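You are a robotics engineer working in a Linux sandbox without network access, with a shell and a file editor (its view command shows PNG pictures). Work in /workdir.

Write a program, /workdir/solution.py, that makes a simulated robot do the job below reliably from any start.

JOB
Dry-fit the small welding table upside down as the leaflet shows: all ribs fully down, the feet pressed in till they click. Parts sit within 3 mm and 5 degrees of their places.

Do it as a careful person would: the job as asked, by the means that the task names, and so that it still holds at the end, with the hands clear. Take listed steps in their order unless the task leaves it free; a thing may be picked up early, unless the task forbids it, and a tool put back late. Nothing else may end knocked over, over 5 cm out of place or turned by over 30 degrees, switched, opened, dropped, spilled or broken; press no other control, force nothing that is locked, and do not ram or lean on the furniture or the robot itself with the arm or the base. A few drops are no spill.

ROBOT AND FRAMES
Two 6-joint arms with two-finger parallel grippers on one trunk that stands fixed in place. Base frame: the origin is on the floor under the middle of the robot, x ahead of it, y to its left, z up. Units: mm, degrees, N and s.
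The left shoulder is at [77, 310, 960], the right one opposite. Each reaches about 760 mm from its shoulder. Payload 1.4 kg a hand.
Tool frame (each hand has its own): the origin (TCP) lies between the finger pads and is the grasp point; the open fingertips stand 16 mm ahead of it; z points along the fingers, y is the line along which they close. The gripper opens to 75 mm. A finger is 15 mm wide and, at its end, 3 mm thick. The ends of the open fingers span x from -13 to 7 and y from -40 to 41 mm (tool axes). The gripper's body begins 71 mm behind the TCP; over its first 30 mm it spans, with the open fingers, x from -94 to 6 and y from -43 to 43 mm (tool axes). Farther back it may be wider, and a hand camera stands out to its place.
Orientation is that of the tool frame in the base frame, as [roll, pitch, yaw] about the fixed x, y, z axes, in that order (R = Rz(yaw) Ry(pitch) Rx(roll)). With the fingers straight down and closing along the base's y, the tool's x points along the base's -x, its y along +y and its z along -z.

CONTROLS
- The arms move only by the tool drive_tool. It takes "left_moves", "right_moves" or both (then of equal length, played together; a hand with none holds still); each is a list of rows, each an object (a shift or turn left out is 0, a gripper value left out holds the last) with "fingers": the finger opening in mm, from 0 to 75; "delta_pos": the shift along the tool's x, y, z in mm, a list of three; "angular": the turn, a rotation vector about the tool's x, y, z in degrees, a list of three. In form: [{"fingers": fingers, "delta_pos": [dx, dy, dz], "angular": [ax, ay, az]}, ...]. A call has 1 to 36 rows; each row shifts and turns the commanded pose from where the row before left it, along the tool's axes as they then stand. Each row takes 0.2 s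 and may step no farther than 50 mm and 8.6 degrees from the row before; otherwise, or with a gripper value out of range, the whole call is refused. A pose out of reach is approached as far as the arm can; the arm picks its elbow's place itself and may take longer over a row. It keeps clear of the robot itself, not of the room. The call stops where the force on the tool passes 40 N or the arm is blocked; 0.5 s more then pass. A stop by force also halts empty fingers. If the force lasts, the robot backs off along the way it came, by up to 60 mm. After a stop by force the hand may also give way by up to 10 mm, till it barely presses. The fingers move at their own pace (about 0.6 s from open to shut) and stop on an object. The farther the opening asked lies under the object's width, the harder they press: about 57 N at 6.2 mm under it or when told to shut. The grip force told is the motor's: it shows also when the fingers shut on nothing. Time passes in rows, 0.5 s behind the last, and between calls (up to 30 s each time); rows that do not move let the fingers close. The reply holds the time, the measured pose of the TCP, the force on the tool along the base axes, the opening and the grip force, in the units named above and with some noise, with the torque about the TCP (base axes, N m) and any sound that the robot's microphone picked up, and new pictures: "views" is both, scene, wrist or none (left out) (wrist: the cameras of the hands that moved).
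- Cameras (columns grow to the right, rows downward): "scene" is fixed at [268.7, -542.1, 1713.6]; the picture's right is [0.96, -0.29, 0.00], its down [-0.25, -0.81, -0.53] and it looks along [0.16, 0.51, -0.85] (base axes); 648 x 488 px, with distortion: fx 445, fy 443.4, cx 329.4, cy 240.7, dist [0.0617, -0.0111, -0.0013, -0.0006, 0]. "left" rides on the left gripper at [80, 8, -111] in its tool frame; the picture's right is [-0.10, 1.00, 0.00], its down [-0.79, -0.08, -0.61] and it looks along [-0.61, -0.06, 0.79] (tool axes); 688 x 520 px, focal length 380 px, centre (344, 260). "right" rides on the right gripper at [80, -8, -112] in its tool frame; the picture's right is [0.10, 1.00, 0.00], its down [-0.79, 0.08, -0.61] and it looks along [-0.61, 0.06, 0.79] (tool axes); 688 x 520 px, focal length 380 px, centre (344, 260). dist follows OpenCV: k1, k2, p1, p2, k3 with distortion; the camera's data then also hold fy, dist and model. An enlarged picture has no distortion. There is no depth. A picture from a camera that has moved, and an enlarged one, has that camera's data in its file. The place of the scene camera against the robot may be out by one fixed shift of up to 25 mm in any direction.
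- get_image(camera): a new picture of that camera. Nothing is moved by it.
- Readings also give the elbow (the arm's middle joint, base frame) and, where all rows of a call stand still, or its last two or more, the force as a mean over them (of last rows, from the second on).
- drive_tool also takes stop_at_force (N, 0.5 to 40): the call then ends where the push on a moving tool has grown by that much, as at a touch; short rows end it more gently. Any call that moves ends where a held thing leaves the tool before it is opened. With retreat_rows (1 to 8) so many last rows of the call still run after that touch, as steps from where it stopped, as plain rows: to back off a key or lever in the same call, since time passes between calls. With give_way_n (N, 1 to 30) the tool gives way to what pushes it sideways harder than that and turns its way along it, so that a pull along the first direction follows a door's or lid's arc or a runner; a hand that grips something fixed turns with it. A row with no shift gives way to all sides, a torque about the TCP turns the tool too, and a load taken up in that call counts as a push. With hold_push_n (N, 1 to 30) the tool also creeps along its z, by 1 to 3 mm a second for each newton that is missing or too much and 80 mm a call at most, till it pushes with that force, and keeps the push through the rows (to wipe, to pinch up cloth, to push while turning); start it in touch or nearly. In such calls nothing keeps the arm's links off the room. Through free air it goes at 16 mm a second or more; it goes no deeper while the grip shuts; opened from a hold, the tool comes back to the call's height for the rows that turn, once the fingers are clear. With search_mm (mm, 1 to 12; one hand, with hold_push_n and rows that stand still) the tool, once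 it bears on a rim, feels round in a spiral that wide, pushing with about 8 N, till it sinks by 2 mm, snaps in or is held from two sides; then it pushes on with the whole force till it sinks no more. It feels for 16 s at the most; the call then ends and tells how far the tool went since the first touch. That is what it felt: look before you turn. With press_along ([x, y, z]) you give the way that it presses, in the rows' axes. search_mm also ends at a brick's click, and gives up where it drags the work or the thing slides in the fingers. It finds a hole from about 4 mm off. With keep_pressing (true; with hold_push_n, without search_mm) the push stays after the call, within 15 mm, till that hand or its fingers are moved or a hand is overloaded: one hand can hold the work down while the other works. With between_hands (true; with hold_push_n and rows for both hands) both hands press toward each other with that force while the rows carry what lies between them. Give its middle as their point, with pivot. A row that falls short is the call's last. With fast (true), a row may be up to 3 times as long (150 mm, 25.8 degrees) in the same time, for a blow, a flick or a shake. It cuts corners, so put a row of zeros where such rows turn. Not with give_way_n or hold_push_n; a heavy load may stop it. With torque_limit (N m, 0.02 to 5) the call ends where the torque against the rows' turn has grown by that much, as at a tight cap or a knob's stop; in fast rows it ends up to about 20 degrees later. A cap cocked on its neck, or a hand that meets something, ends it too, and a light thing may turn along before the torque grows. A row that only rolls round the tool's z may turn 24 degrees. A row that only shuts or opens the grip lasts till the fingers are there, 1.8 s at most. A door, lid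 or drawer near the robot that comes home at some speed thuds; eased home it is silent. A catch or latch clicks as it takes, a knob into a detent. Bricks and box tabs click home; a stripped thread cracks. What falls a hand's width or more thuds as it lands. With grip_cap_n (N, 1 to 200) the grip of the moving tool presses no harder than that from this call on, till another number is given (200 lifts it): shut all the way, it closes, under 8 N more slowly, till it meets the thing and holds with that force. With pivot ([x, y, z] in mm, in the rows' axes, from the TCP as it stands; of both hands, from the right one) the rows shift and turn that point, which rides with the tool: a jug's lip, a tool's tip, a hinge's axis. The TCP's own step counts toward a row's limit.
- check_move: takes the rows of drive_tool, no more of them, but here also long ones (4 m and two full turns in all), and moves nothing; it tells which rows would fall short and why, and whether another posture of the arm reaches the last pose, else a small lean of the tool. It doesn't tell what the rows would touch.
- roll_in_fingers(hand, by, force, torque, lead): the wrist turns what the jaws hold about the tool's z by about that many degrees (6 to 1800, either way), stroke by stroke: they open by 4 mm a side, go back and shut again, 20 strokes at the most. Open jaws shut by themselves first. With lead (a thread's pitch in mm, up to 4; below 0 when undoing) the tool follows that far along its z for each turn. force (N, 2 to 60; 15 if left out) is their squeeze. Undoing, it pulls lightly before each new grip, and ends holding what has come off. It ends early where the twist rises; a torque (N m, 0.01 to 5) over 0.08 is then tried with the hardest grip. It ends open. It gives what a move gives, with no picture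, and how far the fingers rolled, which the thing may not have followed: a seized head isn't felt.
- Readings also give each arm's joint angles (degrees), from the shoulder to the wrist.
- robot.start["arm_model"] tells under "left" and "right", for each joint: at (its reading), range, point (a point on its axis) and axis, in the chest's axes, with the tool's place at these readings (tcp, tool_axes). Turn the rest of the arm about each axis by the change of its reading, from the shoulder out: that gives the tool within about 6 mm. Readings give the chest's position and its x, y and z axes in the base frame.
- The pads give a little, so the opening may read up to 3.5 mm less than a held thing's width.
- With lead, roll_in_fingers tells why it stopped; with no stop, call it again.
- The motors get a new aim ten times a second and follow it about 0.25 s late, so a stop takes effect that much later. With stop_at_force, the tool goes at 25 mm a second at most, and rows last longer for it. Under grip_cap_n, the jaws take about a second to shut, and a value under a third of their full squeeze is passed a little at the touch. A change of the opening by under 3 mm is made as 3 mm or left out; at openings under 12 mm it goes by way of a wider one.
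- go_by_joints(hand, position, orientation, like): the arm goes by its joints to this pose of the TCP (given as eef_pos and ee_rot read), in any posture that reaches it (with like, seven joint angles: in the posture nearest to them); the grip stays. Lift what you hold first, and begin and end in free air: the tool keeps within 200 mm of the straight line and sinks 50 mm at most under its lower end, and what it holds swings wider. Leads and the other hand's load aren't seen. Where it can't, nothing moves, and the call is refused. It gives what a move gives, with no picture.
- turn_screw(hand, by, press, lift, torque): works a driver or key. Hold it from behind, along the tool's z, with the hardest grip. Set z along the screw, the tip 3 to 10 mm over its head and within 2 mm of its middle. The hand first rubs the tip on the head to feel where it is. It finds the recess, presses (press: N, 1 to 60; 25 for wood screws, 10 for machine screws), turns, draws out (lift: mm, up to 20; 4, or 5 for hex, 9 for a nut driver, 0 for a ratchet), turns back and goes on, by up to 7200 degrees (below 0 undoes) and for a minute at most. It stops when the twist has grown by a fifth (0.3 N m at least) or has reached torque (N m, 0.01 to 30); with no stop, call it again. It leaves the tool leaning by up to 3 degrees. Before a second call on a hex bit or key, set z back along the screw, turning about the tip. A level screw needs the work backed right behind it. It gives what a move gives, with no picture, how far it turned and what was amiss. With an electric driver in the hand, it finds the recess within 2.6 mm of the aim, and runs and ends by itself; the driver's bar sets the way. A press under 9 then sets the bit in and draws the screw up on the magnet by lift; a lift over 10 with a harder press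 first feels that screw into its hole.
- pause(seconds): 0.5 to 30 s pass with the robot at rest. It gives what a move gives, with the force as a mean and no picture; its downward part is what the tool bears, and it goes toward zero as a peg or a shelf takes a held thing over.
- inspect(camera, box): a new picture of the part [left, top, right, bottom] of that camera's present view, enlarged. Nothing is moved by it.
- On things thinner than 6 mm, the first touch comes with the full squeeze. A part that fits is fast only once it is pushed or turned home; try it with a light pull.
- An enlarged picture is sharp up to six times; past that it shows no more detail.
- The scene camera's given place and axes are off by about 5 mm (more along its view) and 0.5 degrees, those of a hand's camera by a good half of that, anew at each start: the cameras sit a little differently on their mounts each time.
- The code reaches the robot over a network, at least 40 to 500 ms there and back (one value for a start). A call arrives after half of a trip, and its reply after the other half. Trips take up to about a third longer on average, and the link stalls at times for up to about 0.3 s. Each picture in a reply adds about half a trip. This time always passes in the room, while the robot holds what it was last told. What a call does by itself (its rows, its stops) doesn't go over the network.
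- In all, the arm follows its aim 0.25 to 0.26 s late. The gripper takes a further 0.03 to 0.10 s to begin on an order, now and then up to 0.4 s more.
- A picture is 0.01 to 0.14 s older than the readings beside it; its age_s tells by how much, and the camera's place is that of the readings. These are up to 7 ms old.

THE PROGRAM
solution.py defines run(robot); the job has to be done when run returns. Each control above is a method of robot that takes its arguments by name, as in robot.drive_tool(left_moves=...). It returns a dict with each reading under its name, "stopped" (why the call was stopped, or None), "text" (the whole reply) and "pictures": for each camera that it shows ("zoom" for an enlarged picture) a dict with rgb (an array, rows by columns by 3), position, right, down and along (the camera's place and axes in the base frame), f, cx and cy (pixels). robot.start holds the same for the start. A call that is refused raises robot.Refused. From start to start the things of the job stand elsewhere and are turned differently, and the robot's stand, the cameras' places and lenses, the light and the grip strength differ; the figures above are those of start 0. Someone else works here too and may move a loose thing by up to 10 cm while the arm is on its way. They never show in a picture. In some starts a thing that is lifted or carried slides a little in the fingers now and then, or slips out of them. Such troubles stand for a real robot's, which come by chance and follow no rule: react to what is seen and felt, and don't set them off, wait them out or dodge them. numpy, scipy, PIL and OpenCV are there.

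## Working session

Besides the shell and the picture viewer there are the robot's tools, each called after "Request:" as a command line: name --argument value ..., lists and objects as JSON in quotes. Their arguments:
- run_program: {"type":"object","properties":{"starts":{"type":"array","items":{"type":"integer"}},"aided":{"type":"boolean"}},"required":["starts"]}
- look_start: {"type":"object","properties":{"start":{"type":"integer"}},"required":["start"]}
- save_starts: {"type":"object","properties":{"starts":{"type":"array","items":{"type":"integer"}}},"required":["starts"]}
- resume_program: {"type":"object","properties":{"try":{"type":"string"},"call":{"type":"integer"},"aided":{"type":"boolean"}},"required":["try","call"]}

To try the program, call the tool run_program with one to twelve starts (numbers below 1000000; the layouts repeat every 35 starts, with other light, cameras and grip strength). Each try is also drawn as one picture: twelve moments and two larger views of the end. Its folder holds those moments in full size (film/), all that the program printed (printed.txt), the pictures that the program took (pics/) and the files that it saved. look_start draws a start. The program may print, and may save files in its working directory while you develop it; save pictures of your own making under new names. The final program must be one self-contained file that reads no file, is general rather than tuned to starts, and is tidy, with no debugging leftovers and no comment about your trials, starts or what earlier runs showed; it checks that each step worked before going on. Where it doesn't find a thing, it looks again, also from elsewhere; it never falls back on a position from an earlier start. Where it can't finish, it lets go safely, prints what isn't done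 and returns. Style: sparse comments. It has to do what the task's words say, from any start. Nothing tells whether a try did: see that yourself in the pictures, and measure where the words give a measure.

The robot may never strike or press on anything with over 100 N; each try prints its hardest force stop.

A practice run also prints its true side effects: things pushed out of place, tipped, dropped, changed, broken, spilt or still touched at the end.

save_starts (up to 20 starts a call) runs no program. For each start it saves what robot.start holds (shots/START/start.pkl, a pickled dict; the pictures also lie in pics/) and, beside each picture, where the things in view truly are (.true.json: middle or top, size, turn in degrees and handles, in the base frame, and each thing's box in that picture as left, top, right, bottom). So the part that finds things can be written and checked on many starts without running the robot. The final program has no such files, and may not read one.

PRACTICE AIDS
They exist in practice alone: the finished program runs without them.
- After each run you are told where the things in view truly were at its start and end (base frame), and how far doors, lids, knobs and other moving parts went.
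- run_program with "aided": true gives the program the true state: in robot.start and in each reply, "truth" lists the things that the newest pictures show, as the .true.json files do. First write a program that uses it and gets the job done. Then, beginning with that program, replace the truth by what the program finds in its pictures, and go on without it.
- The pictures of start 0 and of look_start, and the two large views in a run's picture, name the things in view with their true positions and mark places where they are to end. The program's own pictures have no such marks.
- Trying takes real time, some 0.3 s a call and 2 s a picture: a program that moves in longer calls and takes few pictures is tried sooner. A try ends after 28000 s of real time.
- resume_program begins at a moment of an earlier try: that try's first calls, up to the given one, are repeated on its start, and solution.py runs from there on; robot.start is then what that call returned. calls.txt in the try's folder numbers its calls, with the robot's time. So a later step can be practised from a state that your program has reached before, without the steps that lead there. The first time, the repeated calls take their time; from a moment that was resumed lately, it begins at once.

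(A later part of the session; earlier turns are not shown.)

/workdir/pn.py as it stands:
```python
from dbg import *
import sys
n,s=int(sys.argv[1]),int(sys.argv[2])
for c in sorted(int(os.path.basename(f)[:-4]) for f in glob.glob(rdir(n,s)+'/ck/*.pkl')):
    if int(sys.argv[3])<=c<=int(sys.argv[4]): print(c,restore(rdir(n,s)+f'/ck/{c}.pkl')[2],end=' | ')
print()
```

Request:
run_program --starts '[113,114,115,116,117,118,119,120,122,123,124,125]'

```text
start 113: the program ran to its end; ended at 1615 s after 666 calls; force stops 0; side effects: none; picture: runs/046_start113/film.png
truly, at the start (base frame, mm): slotted table plate middle [436.0, -41.0, 743.0], turned 18.0 degrees; long tabbed rib middle [386.0, 296.0, 773.0], turned 3.0 degrees; long tabbed rib middle [388.0, 260.0, 773.0], turned 3.0 degrees; long tabbed rib middle [390.0, 224.0, 773.0], turned 3.0 degrees; long tabbed rib middle [392.0, 188.0, 773.0], turned 3.0 degrees; short cross rib middle [384.0, -252.0, 770.0], turned 36.0 degrees; short cross rib middle [405.0, -282.0, 770.0], turned 36.0 degrees; short cross rib middle [426.0, -311.0, 770.0], turned 36.0 degrees; short cross rib middle [447.0, -340.0, 770.0], turned 36.0 degrees; short cross rib middle [468.0, -369.0, 770.0], turned 36.0 degrees; short cross rib middle [489.0, -398.0, 770.0], turned 36.0 degrees; square tube leg middle [461.0, 367.0, 800.0], turned 104.0 degrees; square tube leg middle [376.0, 421.0, 800.0], turned -174.0 degrees; square tube leg middle [257.0, 135.0, 800.0], turned 40.0 degrees; square tube leg middle [361.0, 358.0, 800.0], turned 56.0 degrees; push-in foot middle [205.0, -472.0, 752.0], turned -93.0 degrees
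truly, at the end (base frame, mm): slotted table plate middle [368.0, -18.0, 743.0], turned 18.0 degrees; long tabbed rib middle [341.0, 63.0, 765.0], turned 18.0 degrees; long tabbed rib middle [383.0, -65.0, 765.0], turned 18.0 degrees; long tabbed rib middle [394.0, -99.0, 765.0], turned 18.0 degrees; long tabbed rib middle [352.0, 29.0, 765.0], turned 18.0 degrees; short cross rib middle [399.0, -8.0, 768.0], turned 108.0 degrees; short cross rib middle [336.0, -29.0, 768.0], turned 108.0 degrees; short cross rib middle [462.0, 13.0, 768.0], turned 108.0 degrees; short cross rib middle [496.0, 24.0, 768.0], turned 108.0 degrees; short cross rib middle [273.0, -49.0, 768.0], turned 108.0 degrees; short cross rib middle [239.0, -60.0, 768.0], turned 108.0 degrees; square tube leg middle [235.0, 9.0, 806.0], turned 18.0 degrees; square tube leg middle [277.0, -118.0, 806.0], turned 108.0 degrees; square tube leg middle [500.0, -46.0, 806.0], turned 18.0 degrees; square tube leg middle [458.0, 82.0, 806.0], turned -72.0 degrees; push-in foot middle [235.0, 9.0, 866.0], turned 108.0 degrees
The table is dry-fitted.

start 114: the program ran to its end; ended at 1570 s after 601 calls; force stops 0; side effects: none; picture: runs/046_start114/film.png
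truly, at the start (base frame, mm): slotted table plate middle [442.0, -16.0, 743.0], turned -85.0 degrees; long tabbed rib middle [408.0, 301.0, 773.0], turned 8.0 degrees; long tabbed rib middle [413.0, 266.0, 773.0], turned 8.0 degrees; long tabbed rib middle [418.0, 230.0, 773.0], turned 8.0 degrees; long tabbed rib middle [423.0, 194.0, 773.0], turned 8.0 degrees; short cross rib middle [460.0, -210.0, 770.0], turned 0.0 degrees; short cross rib middle [460.0, -246.0, 770.0], turned 0.0 degrees; short cross rib middle [460.0, -282.0, 770.0], turned 0.0 degrees; short cross rib middle [460.0, -318.0, 770.0], turned 0.0 degrees; short cross rib middle [460.0, -354.0, 770.0], turned 0.0 degrees; short cross rib middle [460.0, -390.0, 770.0], turned 0.0 degrees; square tube leg middle [564.0, 388.0, 800.0], turned 43.0 degrees; square tube leg middle [214.0, 291.0, 800.0], turned -109.0 degrees; square tube leg middle [390.0, 481.0, 800.0], turned 64.0 degrees; square tube leg middle [257.0, 435.0, 800.0], turned 138.0 degrees; push-in foot middle [302.0, -408.0, 752.0], turned 12.0 degrees
truly, at the end (base frame, mm): slotted table plate middle [440.0, -16.0, 743.0], turned -85.0 degrees; long tabbed rib middle [391.0, -20.0, 765.0], turned -85.0 degrees; long tabbed rib middle [355.0, -23.0, 765.0], turned -85.0 degrees; long tabbed rib middle [489.0, -12.0, 765.0], turned -85.0 degrees; long tabbed rib middle [524.0, -8.0, 765.0], turned -85.0 degrees; short cross rib middle [448.0, -115.0, 768.0], turned 5.0 degrees; short cross rib middle [451.0, -151.0, 768.0], turned 5.0 degrees; short cross rib middle [442.0, -49.0, 768.0], turned 5.0 degrees; short cross rib middle [436.0, 17.0, 768.0], turned 5.0 degrees; short cross rib middle [431.0, 83.0, 768.0], turned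 5.0 degrees; short cross rib middle [427.0, 119.0, 768.0], turned 5.0 degrees; square tube leg middle [516.0, -127.0, 806.0], turned -85.0 degrees; square tube leg middle [362.0, 95.0, 806.0], turned 96.0 degrees; square tube leg middle [383.0, -139.0, 806.0], turned -85.0 degrees; square tube leg middle [496.0, 107.0, 806.0], turned -175.0 degrees; push-in foot middle [516.0, -127.0, 866.0], turned 95.0 degrees
The table is dry-fitted.

start 115: the program ran to its end; ended at 1884 s after 693 calls; force stops 0; side effects: none; picture: runs/046_start115/film.png
truly, at the start (base frame, mm): slotted table plate middle [444.0, -46.0, 743.0], turned -6.0 degrees; long tabbed rib middle [444.0, 307.0, 773.0], turned -1.0 degrees; long tabbed rib middle [444.0, 271.0, 773.0], turned -1.0 degrees; long tabbed rib middle [443.0, 235.0, 773.0], turned -1.0 degrees; long tabbed rib middle [443.0, 199.0, 773.0], turned -1.0 degrees; short cross rib middle [552.0, -241.0, 770.0], turned -14.0 degrees; short cross rib middle [543.0, -276.0, 770.0], turned -14.0 degrees; short cross rib middle [535.0, -311.0, 770.0], turned -14.0 degrees; short cross rib middle [526.0, -346.0, 770.0], turned -14.0 degrees; short cross rib middle [517.0, -381.0, 770.0], turned -14.0 degrees; short cross rib middle [508.0, -416.0, 770.0], turned -14.0 degrees; square tube leg middle [281.0, 386.0, 800.0], turned -78.0 degrees; square tube leg middle [407.0, 138.0, 800.0], turned 43.0 degrees; square tube leg middle [494.0, 125.0, 800.0], turned -97.0 degrees; square tube leg middle [494.0, 411.0, 800.0], turned -156.0 degrees; push-in foot middle [319.0, -368.0, 752.0], turned 169.0 degrees
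truly, at the end (base frame, mm): slotted table plate middle [444.0, -44.0, 743.0], turned -6.0 degrees; long tabbed rib middle [453.0, 40.0, 765.0], turned -6.0 degrees; long tabbed rib middle [449.0, 5.0, 765.0], turned -6.0 degrees; long tabbed rib middle [438.0, -93.0, 765.0], turned -6.0 degrees; long tabbed rib middle [434.0, -129.0, 765.0], turned -6.0 degrees; short cross rib middle [309.0, -30.0, 768.0], turned 84.0 degrees; short cross rib middle [345.0, -34.0, 768.0], turned 84.0 degrees; short cross rib middle [578.0, -59.0, 768.0], turned 84.0 degrees; short cross rib middle [542.0, -55.0, 768.0], turned 83.0 degrees; short cross rib middle [476.0, -48.0, 768.0], turned 84.0 degrees; short cross rib middle [411.0, -41.0, 768.0], turned 84.0 degrees; square tube leg middle [334.0, 36.0, 806.0], turned 174.0 degrees; square tube leg middle [552.0, -124.0, 806.0], turned -6.0 degrees; square tube leg middle [320.0, -98.0, 806.0], turned 174.0 degrees; square tube leg middle [567.0, 9.0, 806.0], turned 173.0 degrees; push-in foot middle [320.0, -98.0, 866.0], turned -6.0 degrees
The table is dry-fitted.

start 116: the program ran to its end; ended at 1653 s after 623 calls; force stops 0; side effects: none; picture: runs/046_start116/film.png
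truly, at the start (base frame, mm): slotted table plate middle [436.0, -95.0, 743.0], turned 76.0 degrees; long tabbed rib middle [454.0, 224.0, 773.0], turned -1.0 degrees; long tabbed rib middle [453.0, 188.0, 773.0], turned -1.0 degrees; long tabbed rib middle [453.0, 152.0, 773.0], turned -1.0 degrees; long tabbed rib middle [453.0, 116.0, 773.0], turned -1.0 degrees; short cross rib middle [518.0, -316.0, 770.0], turned 10.0 degrees; short cross rib middle [524.0, -352.0, 770.0], turned 10.0 degrees; short cross rib middle [531.0, -387.0, 770.0], turned 10.0 degrees; short cross rib middle [537.0, -422.0, 770.0], turned 10.0 degrees; short cross rib middle [543.0, -458.0, 770.0], turned 10.0 degrees; short cross rib middle [550.0, -493.0, 770.0], turned 10.0 degrees; square tube leg middle [321.0, 316.0, 800.0], turned -25.0 degrees; square tube leg middle [447.0, 311.0, 800.0], turned -148.0 degrees; square tube leg middle [517.0, 329.0, 800.0], turned 141.0 degrees; square tube leg middle [629.0, 286.0, 800.0], turned 176.0 degrees; push-in foot middle [290.0, -318.0, 752.0], turned -93.0 degrees
truly, at the end (base frame, mm): slotted table plate middle [330.0, -90.0, 743.0], turned 92.0 degrees; long tabbed rib middle [415.0, -88.0, 765.0], turned -88.0 degrees; long tabbed rib middle [379.0, -89.0, 765.0], turned -88.0 degrees; long tabbed rib middle [280.0, -92.0, 765.0], turned -88.0 degrees; long tabbed rib middle [245.0, -93.0, 765.0], turned -88.0 degrees; short cross rib middle [330.0, -123.0, 768.0], turned 2.0 degrees; short cross rib middle [328.0, -57.0, 768.0], turned 2.0 degrees; short cross rib middle [334.0, -225.0, 768.0], turned 2.0 degrees; short cross rib middle [333.0, -189.0, 768.0], turned 2.0 degrees; short cross rib middle [326.0, 9.0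, 768.0], turned 2.0 degrees; short cross rib middle [325.0, 45.0, 768.0], turned 2.0 degrees; square tube leg middle [393.0, 29.0, 806.0], turned -88.0 degrees; square tube leg middle [400.0, -206.0, 806.0], turned 92.0 degrees; square tube leg middle [266.0, -210.0, 806.0], turned 92.0 degrees; square tube leg middle [259.0, 24.0, 806.0], turned 92.0 degrees; push-in foot middle [266.0, -210.0, 866.0], turned 2.0 degrees
The table is dry-fitted.

start 117: the program ran to its end; ended at 1553 s after 637 calls; force stops 0; side effects: none; picture: runs/046_start117/film.png
truly, at the start (base frame, mm): slotted table plate middle [524.0, 11.0, 743.0], turned -93.0 degrees; long tabbed rib middle [461.0, 336.0, 773.0], turned 2.0 degrees; long tabbed rib middle [462.0, 300.0, 773.0], turned 2.0 degrees; long tabbed rib middle [464.0, 264.0, 773.0], turned 2.0 degrees; long tabbed rib middle [465.0, 228.0, 773.0], turned 2.0 degrees; short cross rib middle [566.0, -250.0, 770.0], turned 4.0 degrees; short cross rib middle [569.0, -286.0, 770.0], turned 4.0 degrees; short cross rib middle [571.0, -322.0, 770.0], turned 4.0 degrees; short cross rib middle [574.0, -358.0, 770.0], turned 4.0 degrees; short cross rib middle [577.0, -393.0, 770.0], turned 4.0 degrees; short cross rib middle [580.0, -429.0, 770.0], turned 4.0 degrees; square tube leg middle [662.0, 389.0, 800.0], turned -130.0 degrees; square tube leg middle [563.0, 416.0, 800.0], turned -153.0 degrees; square tube leg middle [429.0, 409.0, 800.0], turned 25.0 degrees; square tube leg middle [350.0, 451.0, 800.0], turned 143.0 degrees; push-in foot middle [680.0, -154.0, 752.0], turned 112.0 degrees
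truly, at the end (base frame, mm): slotted table plate middle [481.0, 13.0, 743.0], turned -64.0 degrees; long tabbed rib middle [404.0, -25.0, 765.0], turned -64.0 degrees; long tabbed rib middle [525.0, 35.0, 765.0], turned -64.0 degrees; long tabbed rib middle [437.0, -9.0, 765.0], turned -64.0 degrees; long tabbed rib middle [557.0, 51.0, 765.0], turned -64.0 degrees; short cross rib middle [495.0, -17.0, 768.0], turned 26.0 degrees; short cross rib middle [466.0, 43.0, 768.0], turned 26.0 degrees; short cross rib middle [540.0, -108.0, 768.0], turned 26.0 degrees; short cross rib middle [524.0, -76.0, 768.0], turned 26.0 degrees; short cross rib middle [437.0, 102.0, 768.0], turned 26.0 degrees; short cross rib middle [421.0, 135.0, 768.0], turned 26.0 degrees; square tube leg middle [370.0, 89.0, 806.0], turned 116.0 degrees; square tube leg middle [592.0, -62.0, 806.0], turned 116.0 degrees; square tube leg middle [472.0, -122.0, 806.0], turned -64.0 degrees; square tube leg middle [489.0, 148.0, 806.0], turned 27.0 degrees; push-in foot middle [370.0, 89.0, 866.0], turned 116.0 degrees
The table is dry-fitted.

start 118: the program ran to its end; ended at 1958 s after 716 calls; force stops 0; side effects: none; picture: runs/046_start118/film.png
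truly, at the start (base frame, mm): slotted table plate middle [532.0, 115.0, 743.0], turned -88.0 degrees; long tabbed rib middle [501.0, 445.0, 773.0], turned -5.0 degrees; long tabbed rib middle [497.0, 409.0, 773.0], turned -5.0 degrees; long tabbed rib middle [494.0, 374.0, 773.0], turned -5.0 degrees; long tabbed rib middle [491.0, 338.0, 773.0], turned -5.0 degrees; short cross rib middle [577.0, -87.0, 770.0], turned -4.0 degrees; short cross rib middle [574.0, -123.0, 770.0], turned -4.0 degrees; short cross rib middle [572.0, -159.0, 770.0], turned -4.0 degrees; short cross rib middle [569.0, -195.0, 770.0], turned -4.0 degrees; short cross rib middle [566.0, -230.0, 770.0], turned -4.0 degrees; short cross rib middle [564.0, -266.0, 770.0], turned -4.0 degrees; square tube leg middle [378.0, 589.0, 800.0], turned 98.0 degrees; square tube leg middle [386.0, 183.0, 800.0], turned -112.0 degrees; square tube leg middle [709.0, 468.0, 800.0], turned 70.0 degrees; square tube leg middle [701.0, 295.0, 800.0], turned 133.0 degrees; push-in foot middle [361.0, -8.0, 752.0], turned -134.0 degrees
truly, at the end (base frame, mm): slotted table plate middle [449.0, 118.0, 743.0], turned -57.0 degrees; long tabbed rib middle [378.0, 72.0, 765.0], turned -57.0 degrees; long tabbed rib middle [408.0, 91.0, 765.0], turned -57.0 degrees; long tabbed rib middle [490.0, 145.0, 765.0], turned -57.0 degrees; long tabbed rib middle [521.0, 164.0, 765.0], turned -57.0 degrees; short cross rib middle [376.0, 232.0, 768.0], turned 33.0 degrees; short cross rib middle [395.0, 201.0, 768.0], turned 33.0 degrees; short cross rib middle [503.0, 35.0, 768.0], turned 33.0 degrees; short cross rib middle [522.0, 5.0, 768.0], turned 33.0 degrees; short cross rib middle [431.0, 146.0,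 768.0], turned 33.0 degrees; short cross rib middle [467.0, 90.0, 768.0], turned 33.0 degrees; square tube leg middle [569.0, 56.0, 806.0], turned 33.0 degrees; square tube leg middle [456.0, -17.0, 806.0], turned -57.0 degrees; square tube leg middle [330.0, 180.0, 806.0], turned 33.0 degrees; square tube leg middle [442.0, 253.0, 806.0], turned 33.0 degrees; push-in foot middle [569.0, 56.0, 866.0], turned -147.0 degrees
The table is dry-fitted.

start 119: the program ran to its end; ended at 1776 s after 613 calls; force stops 0; side effects: none; picture: runs/046_start119/film.png
truly, at the start (base frame, mm): slotted table plate middle [502.0, 6.0, 743.0], turned 95.0 degrees; long tabbed rib middle [479.0, 315.0, 773.0], turned -6.0 degrees; long tabbed rib middle [475.0, 279.0, 773.0], turned -6.0 degrees; long tabbed rib middle [471.0, 243.0, 773.0], turned -6.0 degrees; long tabbed rib middle [468.0, 207.0, 773.0], turned -6.0 degrees; short cross rib middle [483.0, -194.0, 770.0], turned 7.0 degrees; short cross rib middle [487.0, -229.0, 770.0], turned 7.0 degrees; short cross rib middle [492.0, -265.0, 770.0], turned 7.0 degrees; short cross rib middle [497.0, -301.0, 770.0], turned 7.0 degrees; short cross rib middle [501.0, -336.0, 770.0], turned 7.0 degrees; short cross rib middle [506.0, -372.0, 770.0], turned 7.0 degrees; square tube leg middle [662.0, 309.0, 800.0], turned -10.0 degrees; square tube leg middle [530.0, 414.0, 800.0], turned -24.0 degrees; square tube leg middle [340.0, 385.0, 800.0], turned 42.0 degrees; square tube leg middle [404.0, 406.0, 800.0], turned 171.0 degrees; push-in foot middle [348.0, -514.0, 752.0], turned 76.0 degrees
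truly, at the end (base frame, mm): slotted table plate middle [358.0, 3.0, 743.0], turned 96.0 degrees; long tabbed rib middle [273.0, -6.0, 765.0], turned -83.0 degrees; long tabbed rib middle [309.0, -2.0, 765.0], turned -84.0 degrees; long tabbed rib middle [407.0, 9.0, 765.0], turned -83.0 degrees; long tabbed rib middle [442.0, 13.0, 765.0], turned -83.0 degrees; short cross rib middle [354.0, 36.0, 768.0], turned 6.0 degrees; short cross rib middle [361.0, -30.0, 768.0], turned 6.0 degrees; short cross rib middle [373.0, -131.0, 768.0], turned 6.0 degrees; short cross rib middle [369.0, -95.0, 768.0], turned 6.0 degrees; short cross rib middle [346.0, 102.0, 768.0], turned 6.0 degrees; short cross rib middle [342.0, 138.0, 768.0], turned 6.0 degrees; square tube leg middle [277.0, 112.0, 806.0], turned -83.0 degrees; square tube leg middle [437.0, -106.0, 806.0], turned -84.0 degrees; square tube leg middle [411.0, 127.0, 806.0], turned 7.0 degrees; square tube leg middle [304.0, -121.0, 806.0], turned 97.0 degrees; push-in foot middle [411.0, 127.0, 866.0], turned -84.0 degrees
The table is dry-fitted.

start 120: the program ran to its end; ended at 1604 s after 628 calls; force stops 0; side effects: none; picture: runs/046_start120/film.png
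truly, at the start (base frame, mm): slotted table plate middle [366.0, -43.0, 743.0], turned 177.0 degrees; long tabbed rib middle [405.0, 251.0, 773.0], turned 3.0 degrees; long tabbed rib middle [407.0, 215.0, 773.0], turned 3.0 degrees; long tabbed rib middle [409.0, 179.0, 773.0], turned 3.0 degrees; long tabbed rib middle [410.0, 143.0, 773.0], turned 3.0 degrees; short cross rib middle [443.0, -226.0, 770.0], turned 10.0 degrees; short cross rib middle [449.0, -262.0, 770.0], turned 10.0 degrees; short cross rib middle [455.0, -297.0, 770.0], turned 10.0 degrees; short cross rib middle [462.0, -333.0, 770.0], turned 10.0 degrees; short cross rib middle [468.0, -368.0, 770.0], turned 10.0 degrees; short cross rib middle [474.0, -404.0, 770.0], turned 10.0 degrees; square tube leg middle [403.0, 424.0, 800.0], turned 105.0 degrees; square tube leg middle [220.0, 361.0, 800.0], turned -55.0 degrees; square tube leg middle [479.0, 355.0, 800.0], turned 28.0 degrees; square tube leg middle [528.0, 492.0, 800.0], turned -121.0 degrees; push-in foot middle [209.0, 164.0, 752.0], turned 152.0 degrees
truly, at the end (base frame, mm): slotted table plate middle [366.0, -42.0, 743.0], turned 177.0 degrees; long tabbed rib middle [370.0, 43.0, 765.0], turned -3.0 degrees; long tabbed rib middle [368.0, 7.0, 765.0], turned -3.0 degrees; long tabbed rib middle [363.0, -91.0, 765.0], turned -3.0 degrees; long tabbed rib middle [361.0, -127.0, 765.0], turned -3.0 degrees; short cross rib middle [399.0, -43.0, 768.0], turned 87.0 degrees; short cross rib middle [333.0, -40.0, 768.0], turned 87.0 degrees; short cross rib middle [501.0, -49.0, 768.0], turned 87.0 degrees; short cross rib middle [465.0, -47.0, 768.0], turned 87.0 degrees; short cross rib middle [267.0, -36.0, 768.0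], turned 87.0 degrees; short cross rib middle [231.0, -34.0, 768.0], turned 87.0 degrees; square tube leg middle [486.0, 18.0, 806.0], turned 87.0 degrees; square tube leg middle [252.0, 31.0, 806.0], turned -93.0 degrees; square tube leg middle [479.0, -115.0, 806.0], turned -3.0 degrees; square tube leg middle [246.0, -103.0, 806.0], turned 87.0 degrees; push-in foot middle [246.0, -103.0, 866.0], turned -3.0 degrees
The table is dry-fitted.

start 122: the program ran to its end; ended at 1827 s after 698 calls; force stops 0; side effects: none; picture: runs/046_start122/film.png
truly, at the start (base frame, mm): slotted table plate middle [499.0, -51.0, 743.0], turned -90.0 degrees; long tabbed rib middle [362.0, 264.0, 773.0], turned 13.0 degrees; long tabbed rib middle [370.0, 229.0, 773.0], turned 13.0 degrees; long tabbed rib middle [378.0, 194.0, 773.0], turned 13.0 degrees; long tabbed rib middle [386.0, 159.0, 773.0], turned 13.0 degrees; short cross rib middle [539.0, -243.0, 770.0], turned 2.0 degrees; short cross rib middle [540.0, -279.0, 770.0], turned 2.0 degrees; short cross rib middle [542.0, -315.0, 770.0], turned 2.0 degrees; short cross rib middle [543.0, -351.0, 770.0], turned 2.0 degrees; short cross rib middle [544.0, -387.0, 770.0], turned 2.0 degrees; short cross rib middle [545.0, -423.0, 770.0], turned 2.0 degrees; square tube leg middle [331.0, 335.0, 800.0], turned 97.0 degrees; square tube leg middle [611.0, 354.0, 800.0], turned 30.0 degrees; square tube leg middle [586.0, 174.0, 800.0], turned 108.0 degrees; square tube leg middle [444.0, 399.0, 800.0], turned -169.0 degrees; push-in foot middle [349.0, -463.0, 752.0], turned 10.0 degrees
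truly, at the end (base frame, mm): slotted table plate middle [360.0, -51.0, 743.0], turned -91.0 degrees; long tabbed rib middle [275.0, -50.0, 765.0], turned -91.0 degrees; long tabbed rib middle [311.0, -50.0, 765.0], turned -91.0 degrees; long tabbed rib middle [445.0, -51.0, 765.0], turned -90.0 degrees; long tabbed rib middle [409.0, -51.0, 765.0], turned -90.0 degrees; short cross rib middle [360.0, -18.0, 768.0], turned 0.0 degrees; short cross rib middle [359.0, -84.0, 768.0], turned -1.0 degrees; short cross rib middle [359.0, -186.0, 768.0], turned 0.0 degrees; short cross rib middle [359.0, -150.0, 768.0], turned 0.0 degrees; short cross rib middle [361.0, 48.0, 768.0], turned 0.0 degrees; short cross rib middle [361.0, 85.0, 768.0], turned 0.0 degrees; square tube leg middle [428.0, 66.0, 806.0], turned 90.0 degrees; square tube leg middle [426.0, -168.0, 806.0], turned -90.0 degrees; square tube leg middle [294.0, 68.0, 806.0], turned -91.0 degrees; square tube leg middle [292.0, -167.0, 806.0], turned 90.0 degrees; push-in foot middle [428.0, 66.0, 866.0], turned 179.0 degrees
The table is dry-fitted.

start 123: the program ran to its end; ended at 2602 s after 1054 calls; force stops 0; side effects: none; picture: runs/046_start123/film.png
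truly, at the start (base frame, mm): slotted table plate middle [481.0, -38.0, 743.0], turned 10.0 degrees; long tabbed rib middle [489.0, 347.0, 773.0], turned 3.0 degrees; long tabbed rib middle [492.0, 311.0, 773.0], turned 3.0 degrees; long tabbed rib middle [494.0, 275.0, 773.0], turned 3.0 degrees; long tabbed rib middle [496.0, 239.0, 773.0], turned 3.0 degrees; short cross rib middle [515.0, -205.0, 770.0], turned 1.0 degrees; short cross rib middle [515.0, -241.0, 770.0], turned 1.0 degrees; short cross rib middle [516.0, -277.0, 770.0], turned 1.0 degrees; short cross rib middle [517.0, -313.0, 770.0], turned 1.0 degrees; short cross rib middle [517.0, -349.0, 770.0], turned 1.0 degrees; short cross rib middle [518.0, -385.0, 770.0], turned 1.0 degrees; square tube leg middle [594.0, 155.0, 800.0], turned 25.0 degrees; square tube leg middle [539.0, 425.0, 800.0], turned 158.0 degrees; square tube leg middle [269.0, 258.0, 800.0], turned 172.0 degrees; square tube leg middle [394.0, 480.0, 800.0], turned -154.0 degrees; push-in foot middle [648.0, -264.0, 752.0], turned -101.0 degrees
truly, at the end (base frame, mm): slotted table plate middle [378.0, -33.0, 743.0], turned 10.0 degrees; long tabbed rib middle [418.0, 104.0, 742.0], turned 11.0 degrees; long tabbed rib middle [370.0, 16.0, 765.0], turned 10.0 degrees; long tabbed rib middle [393.0, -117.0, 765.0], turned 10.0 degrees; long tabbed rib middle [387.0, -82.0, 765.0], turned 10.0 degrees; short cross rib middle [515.0, -205.0, 770.0], turned 1.0 degrees; short cross rib middle [515.0, -241.0, 770.0], turned 1.0 degrees; short cross rib middle [516.0, -277.0, 770.0], turned 1.0 degrees; short cross rib middle [517.0, -313.0, 770.0], turned 1.0 degrees; short cross rib middle [517.0, -349.0, 770.0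], turned 1.0 degrees; short cross rib middle [518.0, -385.0, 770.0], turned 1.0 degrees; square tube leg middle [594.0, 155.0, 800.0], turned 25.0 degrees; square tube leg middle [539.0, 425.0, 800.0], turned 158.0 degrees; square tube leg middle [269.0, 258.0, 800.0], turned 172.0 degrees; square tube leg middle [394.0, 480.0, 800.0], turned -154.0 degrees; push-in foot middle [648.0, -264.0, 752.0], turned -101.0 degrees
Not fitted: 1 x long rib, 6 x cross rib, 4 x leg, 4 x foot (a part or its place is out of reach)

start 124: the program ran to its end; ended at 1828 s after 664 calls; force stops 0; side effects: none; picture: runs/046_start124/film.png
truly, at the start (base frame, mm): slotted table plate middle [478.0, -110.0, 743.0], turned 176.0 degrees; long tabbed rib middle [421.0, 297.0, 773.0], turned 8.0 degrees; long tabbed rib middle [426.0, 262.0, 773.0], turned 8.0 degrees; long tabbed rib middle [431.0, 226.0, 773.0], turned 8.0 degrees; long tabbed rib middle [436.0, 190.0, 773.0], turned 8.0 degrees; short cross rib middle [499.0, -256.0, 770.0], turned -2.0 degrees; short cross rib middle [498.0, -292.0, 770.0], turned -2.0 degrees; short cross rib middle [497.0, -328.0, 770.0], turned -2.0 degrees; short cross rib middle [496.0, -364.0, 770.0], turned -2.0 degrees; short cross rib middle [495.0, -400.0, 770.0], turned -2.0 degrees; short cross rib middle [494.0, -436.0, 770.0], turned -2.0 degrees; square tube leg middle [474.0, 364.0, 800.0], turned 120.0 degrees; square tube leg middle [560.0, 387.0, 800.0], turned 53.0 degrees; square tube leg middle [624.0, 104.0, 800.0], turned 1.0 degrees; square tube leg middle [483.0, 97.0, 800.0], turned -106.0 degrees; push-in foot middle [283.0, -59.0, 752.0], turned -175.0 degrees
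truly, at the end (base frame, mm): slotted table plate middle [376.0, -49.0, 743.0], turned 176.0 degrees; long tabbed rib middle [369.0, -134.0, 765.0], turned -4.0 degrees; long tabbed rib middle [382.0, 35.0, 765.0], turned -4.0 degrees; long tabbed rib middle [379.0, -1.0, 765.0], turned -4.0 degrees; long tabbed rib middle [372.0, -99.0, 765.0], turned -4.0 degrees; short cross rib middle [343.0, -48.0, 768.0], turned 86.0 degrees; short cross rib middle [409.0, -52.0, 768.0], turned 86.0 degrees; short cross rib middle [511.0, -60.0, 768.0], turned 86.0 degrees; short cross rib middle [475.0, -57.0, 768.0], turned 86.0 degrees; short cross rib middle [241.0, -40.0, 768.0], turned 86.0 degrees; short cross rib middle [277.0, -43.0, 768.0], turned 86.0 degrees; square tube leg middle [497.0, 8.0, 806.0], turned 86.0 degrees; square tube leg middle [264.0, 26.0, 806.0], turned -94.0 degrees; square tube leg middle [255.0, -108.0, 806.0], turned -4.0 degrees; square tube leg middle [487.0, -126.0, 806.0], turned 176.0 degrees; push-in foot middle [264.0, 26.0, 866.0], turned 176.0 degrees
The table is dry-fitted.

start 125: the program ran to its end; ended at 1862 s after 704 calls; force stops 0; side effects: none; picture: runs/046_start125/film.png
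truly, at the start (base frame, mm): slotted table plate middle [472.0, -63.0, 743.0], turned 93.0 degrees; long tabbed rib middle [480.0, 244.0, 773.0], turned -1.0 degrees; long tabbed rib middle [479.0, 208.0, 773.0], turned -1.0 degrees; long tabbed rib middle [478.0, 172.0, 773.0], turned -1.0 degrees; long tabbed rib middle [478.0, 136.0, 773.0], turned -1.0 degrees; short cross rib middle [499.0, -311.0, 770.0], turned 0.0 degrees; short cross rib middle [499.0, -347.0, 770.0], turned 0.0 degrees; short cross rib middle [499.0, -383.0, 770.0], turned 0.0 degrees; short cross rib middle [498.0, -419.0, 770.0], turned 0.0 degrees; short cross rib middle [498.0, -455.0, 770.0], turned 0.0 degrees; short cross rib middle [498.0, -491.0, 770.0], turned 0.0 degrees; square tube leg middle [559.0, 306.0, 800.0], turned -58.0 degrees; square tube leg middle [630.0, 340.0, 800.0], turned -74.0 degrees; square tube leg middle [296.0, 216.0, 800.0], turned 68.0 degrees; square tube leg middle [533.0, 424.0, 800.0], turned -15.0 degrees; push-in foot middle [378.0, -272.0, 752.0], turned -125.0 degrees
truly, at the end (base frame, mm): slotted table plate middle [365.0, -60.0, 743.0], turned 93.0 degrees; long tabbed rib middle [414.0, -58.0, 765.0], turned -87.0 degrees; long tabbed rib middle [315.0, -63.0, 765.0], turned -87.0 degrees; long tabbed rib middle [280.0, -65.0, 765.0], turned -87.0 degrees; long tabbed rib middle [449.0, -56.0, 765.0], turned -87.0 degrees; short cross rib middle [366.0, -93.0, 768.0], turned 3.0 degrees; short cross rib middle [362.0, -27.0, 768.0], turned 3.0 degrees; short cross rib middle [372.0, -195.0, 768.0], turned 3.0 degrees; short cross rib middle [370.0, -159.0, 768.0], turned 3.0 degrees; short cross rib middle [357.0, 75.0, 768.0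], turned 3.0 degrees; short cross rib middle [359.0, 39.0, 768.0], turned 3.0 degrees; square tube leg middle [425.0, 60.0, 806.0], turned -87.0 degrees; square tube leg middle [291.0, 53.0, 806.0], turned -177.0 degrees; square tube leg middle [438.0, -174.0, 806.0], turned 3.0 degrees; square tube leg middle [304.0, -181.0, 806.0], turned -87.0 degrees; push-in foot middle [438.0, -174.0, 866.0], turned -176.0 degrees
The table is dry-fitted.
```

```bash
cd /workdir; W=200; ./S 46 | cut -c1-200; W=900 ./R 46 123; grep -nE 'HOP|TROUBLE|SEEK|REPLY' runs/046_start123/log.txt | cut -c1-170 | head -40
```

```text
113: ins 18 snap 4 hops 19 stops 0 53:('the plate is not where it was') [<FrameSummar  666 1616 END cpu 57.93
114: ins 19 snap 4 hops 19 stops 0  601 1569 END cpu 53.43
115: ins 19 snap 4 hops 21 stops 0 295:Lost cross pick 543:Lost foot insert  693 1884 END cpu 102.59
116: ins 18 snap 4 hops 18 stops 0  623 1653 END cpu 47.88
117: ins 19 snap 4 hops 18 stops 0  637 1553 END cpu 48.62
118: ins 23 snap 4 hops 20 stops 0 537:Lost foot pick  716 1958 END cpu 73.92
119: ins 19 snap 4 hops 18 stops 0  613 1776 END cpu 49.77
120: ins 19 snap 4 hops 18 stops 0  628 1604 END cpu 50.26
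122: ins 18 snap 4 hops 21 stops 0 458:Lost leg insert 483:Lost leg stand_up  698 1827 END cpu 99.92
123: ins 3 snap 0 hops 4 stops 0 172:Lost long insert 186:('a part or its place is out of reach') []  234:('a part or its place is out of reach') []  282:('a part or its place is out of reach') []  33
124: ins 19 snap 4 hops 20 stops 0 547:Lost foot pick  664 1828 END cpu 72.10
125: ins 18 snap 4 hops 23 stops 0 381:Lost leg insert 456:Snag('a leg stands on its open end') [<FrameSu 585:Lost foot pick  704 1862 END cpu 99.03
== 123 ins 3
L@insert S(630 0.94 0|401,112,742|90) !186:a part or its place is out o !234:a part or its place is out o !282:a part or its place is out o !330:a part or its place is out o !378:a part or its place is out o !426:a part or its place is out o !474:a part or its place is out o !522:a part or its place is out o !570:a part or its place is out o !618:a part or its place is out o !666:a part or its place is out o !714:a part or its place is out o !762:a part or its place is out o !810:a part or its place is out o !858:a part or its place is out o !906:a part or its place is out o !954:a part or its place is out o !1002:a part or its place is out o !1050:a part or its place is out o 
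31:80 198 HOP long left True 7.45 [472.0 287.2 798.3] [383.3 -110.2 790.0] [-2.5 -30.0] 5.00 [0.0 0.0 0.0]
66:108 290 HOP long left True 5.09 [475.0 251.4 798.4] [375.2 -73.8 790.0] [-1.7 -20.0] 5.00 [0.0 0.0 0.0]
101:138 383 HOP long left True 3.67 [470.1 323.5 798.2] [355.9 23.5 790.0] [-1.7 -20.0] 5.00 [0.0 0.0 0.0]
133:163 460 HOP long left True 3.39 [466.6 358.7 797.5] [348.9 58.5 790.0] [-1.7 -20.0] 5.00 [0.0 0.0 0.0]
140:170 490 REPLY drive_tool stopped in row 14 (left hand): the held thing left the tool; the commanded pose is now the measured one heard: thud|stopped in row 14 (left h
141:172 492 TROUBLE Lost long insert
152:186 546 SEEK long 630.72 0.94 0 [401.2 112.7 742.1] 90.00
157:186 546 TROUBLE Trouble('a part or its place is out of reach') [] 
181:234 680 TROUBLE Trouble('a part or its place is out of reach') [] 
205:282 792 TROUBLE Trouble('a part or its place is out of reach') [] 
229:330 905 TROUBLE Trouble('a part or its place is out of reach') [] 
253:378 1019 TROUBLE Trouble('a part or its place is out of reach') [] 
277:426 1132 TROUBLE Trouble('a part or its place is out of reach') [] 
301:474 1243 TROUBLE Trouble('a part or its place is out of reach') [] 
325:522 1355 TROUBLE Trouble('a part or its place is out of reach') [] 
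349:570 1467 TROUBLE Trouble('a part or its place is out of reach') [] 
373:618 1579 TROUBLE Trouble('a part or its place is out of reach') [] 
397:666 1692 TROUBLE Trouble('a part or its place is out of reach') [] 
421:714 1804 TROUBLE Trouble('a part or its place is out of reach') [] 
445:762 1917 TROUBLE Trouble('a part or its place is out of reach') [] 
469:810 2029 TROUBLE Trouble('a part or its place is out of reach') [] 
493:858 2141 TROUBLE Trouble('a part or its place is out of reach') [] 
517:906 2253 TROUBLE Trouble('a part or its place is out of reach') [] 
541:954 2365 TROUBLE Trouble('a part or its place is out of reach') [] 
565:1002 2478 TROUBLE Trouble('a part or its place is out of reach') [] 
589:1050 2590 TROUBLE Trouble('a part or its place is out of reach') [] 
```

```bash
cd /workdir; python pn.py 46 123 160 240; cat m2.py; sed -n 1,102p src/shapes.py
```

```text
163 52 | 172 53 | 186 59 | 234 81 | 
import sys,glob,os,cv2,numpy as np
d='runs/'+sys.argv[1]; fs=sorted((f for f in glob.glob(d+'/pics/*.png') if not os.path.basename(f).startswith('000')),key=lambda f:int(os.path.basename(f).split('_')[0]))
ims=[cv2.convertScaleAbs(cv2.resize(cv2.imread(fs[int(k)-1]),(516,390),interpolation=cv2.INTER_AREA),alpha=1.5) for k in sys.argv[2:]]
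while len(ims)%3: ims.append(ims[0]*0)
cv2.imwrite('/tmp/m.png',np.vstack([np.hstack(ims[i:i+3]) for i in range(0,len(ims),3)]))


BENCH = 740.0
LONG_Y = (-85.0, -49.25, 49.25, 85.0)
CROSS_X = (-135.0, -99.25, -33.0, 33.0, 99.25, 135.0)


class Shape:
    """Short pieces of a part's edges, with their two faces' normals, and boxes that fill it."""
    CONCAVE, CONVEX, ROUND = range(3)

    def __init__(self, boxes):
        self.boxes = np.array(boxes, float).reshape(-1, 2, 3)
        self.hull = np.array([self.boxes[:, 0].min(0), self.boxes[:, 1].max(0)])
        self.pieces = np.zeros((0, 13))

    def edge(self, a, b, n1, n2, form=CONVEX, step=5.0):
        n = max(1, round(np.linalg.norm(b - a) / step))
        rows = [np.r_[a + (b - a) * (i + 0.5) / n, (b - a) / n, n1, n2, form] for i in range(n)]
        self.pieces = np.vstack([self.pieces, rows])

    def prism(self, outline, low, high, axes=np.eye(3), caps=(1, -1), sides=True):
        u, v, w = np.asarray(axes, float)
        P = [x * u + y * v for x, y in outline]
        N = [np.cross(b - a, w) / np.linalg.norm(b - a) for a, b in zip(P, P[1:] + P[:1])]
        for i, (a, b) in enumerate(zip(P, P[1:] + P[:1])):
            for cap in caps:
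                h = w * (high if cap > 0 else low)
                self.edge(a + h, b + h, N[i], cap * w)
            if sides and N[i] @ N[i - 1] < 0.8:
                form = self.CONVEX if np.cross(N[i - 1], N[i]) @ w > 0 else self.CONCAVE
                self.edge(a + w * low, a + w * high, N[i - 1], N[i], form)
        return self

    def rounded_box(self, middle, half, radius):
        """Rounded edges show only where they are the outline. Each is made of two, with a chamfer between them."""
        inner = np.array(half) - radius
        for (u, v, w), a, b in product(permutations(np.eye(3)), (-1, 1), (-1, 1)):
            at = middle + (a * u + b * v) * inner + radius * (0.96 * a * u + 0.4 * b * v)
            self.edge(at - w * inner, at + w * inner, a * u, a * u + b * v, self.ROUND)
        return self


def rect(w, h, x=0.0, y=0.0):
    return [(x + a * w / 2, y + b * h / 2) for a, b in ((-1, -1), (1, -1), (1, 1), (-1, 1))]


def plate_shape():
    s = Shape([[(-150, -100, -6), (150, 100, 0)]]).prism(rect(300, 200), -6, 0, caps=(1,), sides=False)
    for x in (-66, 66):
        for y in LONG_Y:
            s.prism(rect(30.3, 5.3, x, y)[::-1], -6, 0, caps=(1,), sides=False)
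    for x in (-66, 0, 66):
        for y in (-25, 25):
            ring = [(x + 8.0 * np.cos(a), y - 8.0 * np.sin(a)) for a in np.radians(range(0, 360, 30))]
            s.prism(ring, -6, 0, caps=(1,), sides=False)
    return s


def rib_shape(half, notches, up):
    """Origin in the middle of the top edge; the notches open upward (with tabs below) or downward."""
    z, d = (0, -1) if up else (-44, 1)
    notch = ((-4.3, 0), (-2.8, 3), (-2.8, 22.4), (2.8, 22.4), (2.8, 3), (4.3, 0))
    tab = ((-15, 0), (-15, 3.5), (-13.5, 5.4), (13.5, 5.4), (15, 3.5), (15, 0))
    cut = [(x + a, z + d * b) for x in notches for a, b in notch]
    tabs = [(x + a, -44 - b) for x in (-66, 66) for a, b in tab]
    lower, upper = (tabs, cut) if up else (cut, [])
    outline = [(-half, -44), *lower, (half, -44), (half, 0), *upper[::-1], (-half, 0)]
    ends = [-half, *[x + a for x in notches for a in (-4, 4)], half]
    boxes = [[(a, -2.5, -44), (b, 2.5, 0)] for a, b in zip(ends[::2], ends[1::2])]
    boxes.append([(-half, -2.5, -44 if up else -21.5), (half, 2.5, -22.5 if up else 0)])
    if up:
        boxes += [[(x - 14, -2.5, -49), (x + 14, 2.5, -40)] for x in (-66, 66)]
    return Shape(boxes).prism(outline, -2.5, 2.5, [(1, 0, 0), (0, 0, 1), (0, -1, 0)])


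def leg_shape():
    s = Shape([[(-15, -15, -120), (15, 15, 0)]]).prism(rect(30, 30), -120, 0)
    return s.prism(rect(26, 26)[::-1], -120, 0, caps=(1,), sides=False)


def foot_shape():
    s = Shape([[(-14.8, -14.8, -11.7), (14.8, 14.8, 0)], [(-12.5, -12.5, -24), (12.5, 12.5, -9)]])
    return s.prism(rect(29.6, 29.6), -11.7, -0.2).prism(rect(25, 25), -24, -12, caps=(-1,))


def foot_outline():
    s = Shape([[(-14.3, -14.3, -11.4), (14.3, 14.3, -0.6)], [(-11.7, -11.7, -23.4), (11.7, 11.7, -9)]])
    return s.rounded_box((0, 0, -6), (14.9, 14.9, 6), 1.8).rounded_box((0, 0, -16), (12.3, 12.3, 8), 1.5)


def rack_shape(bar, half):
    bars = [[(x - 10, -half, 0), (x + 10, half, 26)] for x in (-bar, bar)]
    return Shape([[(-bar - 11, -half, 0), (bar + 11, half, 8)]] + bars)


SHAPES = {'plate': plate_shape(), 'long': rib_shape(145, CROSS_X, True), 'cross': rib_shape(95, LONG_Y, False),
          'leg': leg_shape(), 'foot': foot_shape(), 'held foot': foot_outline(),
          'long rack': rack_shape(79, 72), 'cross rack': rack_shape(69, 108),
          'leaflet': Shape([[(0, -210, -150), (297, 210, 0)]]).prism(rect(297, 420, 148.5), -3, 0, caps=(1,), sides=False),
          'stand': Shape([[(-200, -440, 600), (170, 440, 868)], [(-55, -55, 600), (55, 55, 1800)],
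                          [(20, 250, 600), (135, 370, 1010)], [(20, -370, 600), (135, -250, 1010)]])}
```

```bash
cd /workdir; cat src/space.py; for s in 90 91 93 99; do W=700 ./R 43 $s; done
```

```text
@lru_cache
def gripper_balls(gap):
    """Balls (x, y, z, radius) that fill the fingers, the gripper's body and the camera, in the tool frame."""
    balls = []
    for z in (14.5, 11, 6.5, 1, -6, -15, -26, -38, -52):
        back = np.interp(-z, (-16, 6, 31, 44, 52), (-5, -17, -42, -70, -94))
        r = np.interp(-z, (-16, 16, 58), (3, 7, 24)) / 2
        row = np.linspace(back + r, 8 - r, 3 + (z < 0) + (z < -30))
        balls += [(x, side * (gap / 2 + r), z, r) for x in row for side in (-1, 1)]
    balls += [(x, y, -80, 20) for x in (-75, -44, -12) for y in (-28, 0, 28)]
    balls += [(x, 0, -110, 13) for x in (0, 20, 40, 60)]
    return np.array(balls + [(-44, 0, -120, 34), (-44, 0, -166, 36), (88, 0, -111, 22)])


def hull_balls(shape):
    """Small balls along the edges of a shape's bounding box."""
    low, high = shape.hull + [[2.5], [-2.5]]
    axes = [np.linspace(a, b, 1 + int(np.ceil((b - a) / 11))) for a, b in zip(low, high)]
    P = np.stack(np.meshgrid(*axes), -1).reshape(-1, 3)
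    P = P[(np.isclose(P, low) | np.isclose(P, high)).sum(1) >= 2]
    return np.c_[P, np.full(len(P), 2.5)]


def arm_balls(arm, q, T, gap, held=None):
    """Centres and radii for the arm at the readings q, its tool being at T; held is (shape, pose in the hand)."""
    balls = gripper_balls(round(gap))
    if held:
        extra = hull_balls(held[0])
        balls = np.vstack([balls, np.c_[apply(held[1], extra[:, :3]), extra[:, 3]]])
    J = apply(arm.ends(arm.theta)[0], arm.joints(q))
    upper, fore = np.linspace(0, 1, 4)[:-1, None], np.linspace(0, 1, 6)[:, None]
    links = [J[..., :1, :] * (1 - upper) + J[..., 1:2, :] * upper, J[..., 1:2, :] * (1 - fore) + J[..., 2:3, :] * fore,
             J[..., 3:, :] - 66 * arm.wrist(q)[..., None, :3, 0]]
    return np.concatenate([apply(T, balls[:, :3]), *links], -2), np.r_[balls[:, 3], [55] * 4, [44] * 6]


STAND = Part('stand', np.eye(4))


class Space:
    """What an arm has to keep clear of: the bench, parts as boxes, and the other arm as balls."""
    FAR = 40.0

    def __init__(self, parts, balls=None, exact=False):
        self.boxes = [(inv(p.world @ frame(box.mean(0))), np.ptp(box, axis=0) / 2)
                      for p in parts for box in ([p.shape.hull] if p.kind in KINDS and not exact else p.shape.boxes)]
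        self.balls = balls

    def clearance(self, P, r, floor=BENCH):
        """The least distance of each pose's balls, up to FAR."""
        P = P.astype(np.float32)
        least = np.minimum((P[..., 2] - r).min(-1) - floor, self.FAR)
        low, high = (P - r[:, None]).min(-2), (P + r[:, None]).max(-2)
        for U, half in self.boxes:
            centre, reach = inv(U)[:3, 3], np.abs(U[:3, :3]).T @ half + self.FAR
            near = np.flatnonzero(((low < centre + reach) & (high > centre - reach)).all(-1))
            if len(near):
                d = np.abs(apply(U.astype(np.float32), P[near])) - half
                d = np.sqrt((np.maximum(d, 0) ** 2).sum(-1)) + np.minimum(d.max(-1), 0)
                least[near] = np.minimum(least[near], (d - r).min(-1))
        if self.balls is not None:
            C, radii = self.balls
            for i in np.flatnonzero(((low < C.max(0) + 100) & (high > C.min(0) - 100)).all(-1)):
                least[i] = min(least[i], (cdist(P[i], C) - r[:, None] - radii).min() - 6)
        return least

    def around(self, arm, q, T, gap, held=None, floor=BENCH):
        """An arm's clearance at each of its postures, that of its hand from the robot's stand included."""
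        P, r = arm_balls(arm, q, T, gap, held)
        return np.minimum(self.clearance(P, r, floor), Space([STAND]).clearance(P[:, :-10], r[:-10], 0))


def route(arm, space, goal, gap, held, inland, height):
    """A way from the arm's present joints to the goal's, as small steps with their clearance.

    It keeps that high over the bench if it can; a load it takes little higher, and away from the bench's edge.
    """
    def clearance(q):
        return space.around(arm, q, arm.pose(q, arm.USUAL), gap, held)

    def risk(q):
        T = arm.pose(q, arm.USUAL)
        P, r = arm_balls(arm, q, T, gap, held)
        above = (P[..., 2] - r).min(-1) - BENCH - height
        fall = np.maximum(above - 20, 0) / 6 + np.clip(150 - inland(T[:, :3, 3]), 0, 150) / 2
        return np.clip(-above, 0, 30) + fall * bool(held)

    def steps(a, b):
        return np.linspace(a, b, 2 + int(np.linalg.norm((b - a) * arm.LEVER) / 12))

    def passable(q, clear):
        """Near its ends a way may be as narrow as they are."""
        return clear > np.minimum((at_ends - 1.5 + 0.1 * cdist(q * arm.LEVER, ends * arm.LEVER)).min(1), 7)

    ends = np.array([arm.q, goal])
    at_ends = clearance(ends)
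    if at_ends[1] < 0 or arm.room(goal) < 0.5:
        return None
    A, B = arm.pose(ends, arm.USUAL)
    poses, rng = [], np.random.default_rng(0)
    for T in between(A, B, (0.2, 0.4, 0.6, 0.8)) if held else ():
        poses += [shifted(T, (back, 0, min(A[2, 3], B[2, 3]) + height - 15 - T[2, 3])) for back in (0, -80)]
    for T in (A, B):
        home = np.r_[arm.base[:2] - T[:2, 3], 0] / np.linalg.norm(arm.base[:2] - T[:2, 3])
        poses += [shifted(T, home * back + (0, 0, up)) for up in (30, 70, 120, 180) for back in (0, 40, 100, 180)]
        poses += [T @ frame((0, 0, -back)) for back in (40, 100)]
    for _ in range(40):
        az = rng.uniform(ends[:, 0].min() - 25, ends[:, 0].max() + 25)
        at = arm.base + rotm((0, 0, az)) @ (rng.uniform(200, 420), 0, rng.uniform(-30, 110))
        poses.append(down(at, az + rng.uniform(-70, 70), rng.uniform(0, 45)))
    vias = arm.aim(np.array(poses))
    vias = vias[arm.room(vias) > 3]
    nodes = np.vstack([ends, vias[passable(vias, clearance(vias))]])
    length, risks = cdist(nodes * arm.LEVER, nodes * arm.LEVER), risk(nodes)
    cost = 40 + length * (1 + np.minimum.outer(risks, risks) / 12)
    known, best, least = {}, None, 1e6
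    for attempt in range(400):
        total, before = dijkstra(cost, indices=0, return_predecessors=True)
        if total[1] >= least * (1 - attempt / 300 * bool(best)) - 1:
            break
        way = [1]
        while way[0]:
            way.insert(0, before[way[0]])
        legs = list(zip(way, way[1:]))
        for a, b in set(legs) - set(known):
            q = steps(nodes[a], nodes[b])
            c = known[a, b] = clearance(q)
            known[b, a] = c[::-1]
            extra = (np.maximum(30 - c, 0) ** 2).sum() / 5 + risk(q).sum() if passable(q, c).all() else 1e7
            cost[a, b] = cost[b, a] = 40 + length[a, b] + extra
        if sum(cost[leg] for leg in legs) < least:
            best, least = legs, sum(cost[leg] for leg in legs)
    return best and (np.vstack([steps(nodes[a], nodes[b]) for a, b in best]), np.concatenate([known[leg] for leg in best]))
== 90 ins 9
H 
75 F-flip 0,0,0 S(27 0.66 0|644,-55,775|89) S(-31 0.55 0|392,64,841|3) !102:a part was not found  S(3 0.93 0|618,354,800|179) 
262 F-cross 482,-124,871 L@insert S(250 0.89 0|490,-229,742|90) S(70 0.83 2|515,-270,752|2) !428:a part or its place is out o S(8 0.66 0|154,-413,800|178) !476:a part or its place is out o S(11 0.95 0|616,356,800|179) !524:a part or its place is out o S(-4 0.96 0|519,437,800|0) !572:a part or its place is out o S(8 0.65 0|155,-412,800|179) !620:a part or its place is out o S(-21 0.85 0|548,322,801|0) !668:a part or its place is out o S(-4 0.91 0|519,438,799|0) !716:a part or its place is out o S(11 0.95 0|520,437,800|179) !764:a part or its place is out o S(3 0.96 0|618,355,801|179) !812:a part or its place is out o S(8 0.97 0|521,436,800|0) !860:a part or its place is out o S(14 0.96 0|520,
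== 91 ins 3
H 
80 F-flipped 0,0,0 
185 F-long 361,-109,859 L@insert S(-101 0.64 2|359,-93,762|3) S(-29 0.68 0|475,-377,764|1) !216:a part was not found  !264:the plate was not found []  S(52 0.75 0|359,-91,765|11) !312:a part or its place is out o !360:a part or its place is out o !408:a part or its place is out o !456:a part or its place is out o !504:a part or its place is out o !552:a part or its place is out o !600:a part or its place is out o !648:a part or its place is out o !696:a part or its place is out o !744:a part or its place is out o !792:a part or its place is out o 
== 93 ins 33
H 
80 F-flipped 0,0,0 
142 F-long 397,204,939 L@insert S(680 0.94 0|398,204,789|2) 
166 F-long 373,26,811 L@insert S(501 0.94 0|376,21,748|89) !250:Snaga part does not go in  !328:Snaga part does not go in  !408:Snaga part does not go in  R23 L@pick S(246 0.83 0|375,41,749|88) !508:Snaga part does not go in  !589:Snaga part does not go in  R25 L@pick S(-18 0.69 0|373,55,751|94) S(17 0.87 0|375,182,763|3) !629:a part was not found  S(-18 0.61 0|613,-352,772|7) S(40 0.65 0|343,482,797|0) S(20 0.64 0|425,-531,755|1) S(40 0.72 0|425,-531,755|1) S(35 0.69 0|377,-320,753|1) !765:Snaga part does not go in  
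781 F-long 393,156,843 L@insert S(71 0.64 0|387,170,770|1) S(545 0.87 0|390,170,774|0) !878:Snaga part does not go in  !957:Snaga part does not go in  
== 99 ins 48
H 
75 F-flip 0,0,0 S(163 0.90 0|273,-293,800|0) L@insert S(461 0.86 0|554,27,770|0) 
148 F-long 525,0,807 L@insert S(58 0.77 0|562,5,764|5) !247:Snaga part does not go in  !336:Snaga part does not go in  !418:Snaga part does not go in  !493:a part has left its place  S(6 0.65 0|548,4,754|78) S(4 0.62 0|215,-303,765|168) S(213 0.88 0|548,5,752|81) S(249 0.87 0|576,8,748|91) !649:Snaga part does not go in  !736:Snaga part does not go in  !822:Snaga part does not go in  !908:Snaga part does not go in  !994:Snaga part does not go in  !1080:Snaga part does not go in  !1166:Snaga part does not go in  L@insert S(0 0.00 0|382,-9,765|0) S(274 0.72 0|621,318,740|90) R32 H S(212 0.70 0|331,60,766|0) !1330:Snaga part does not go in  
```

```bash
cd /workdir; python m2.py 046_start123 54 55 56 57 58 59
```

```text
(no output)
```

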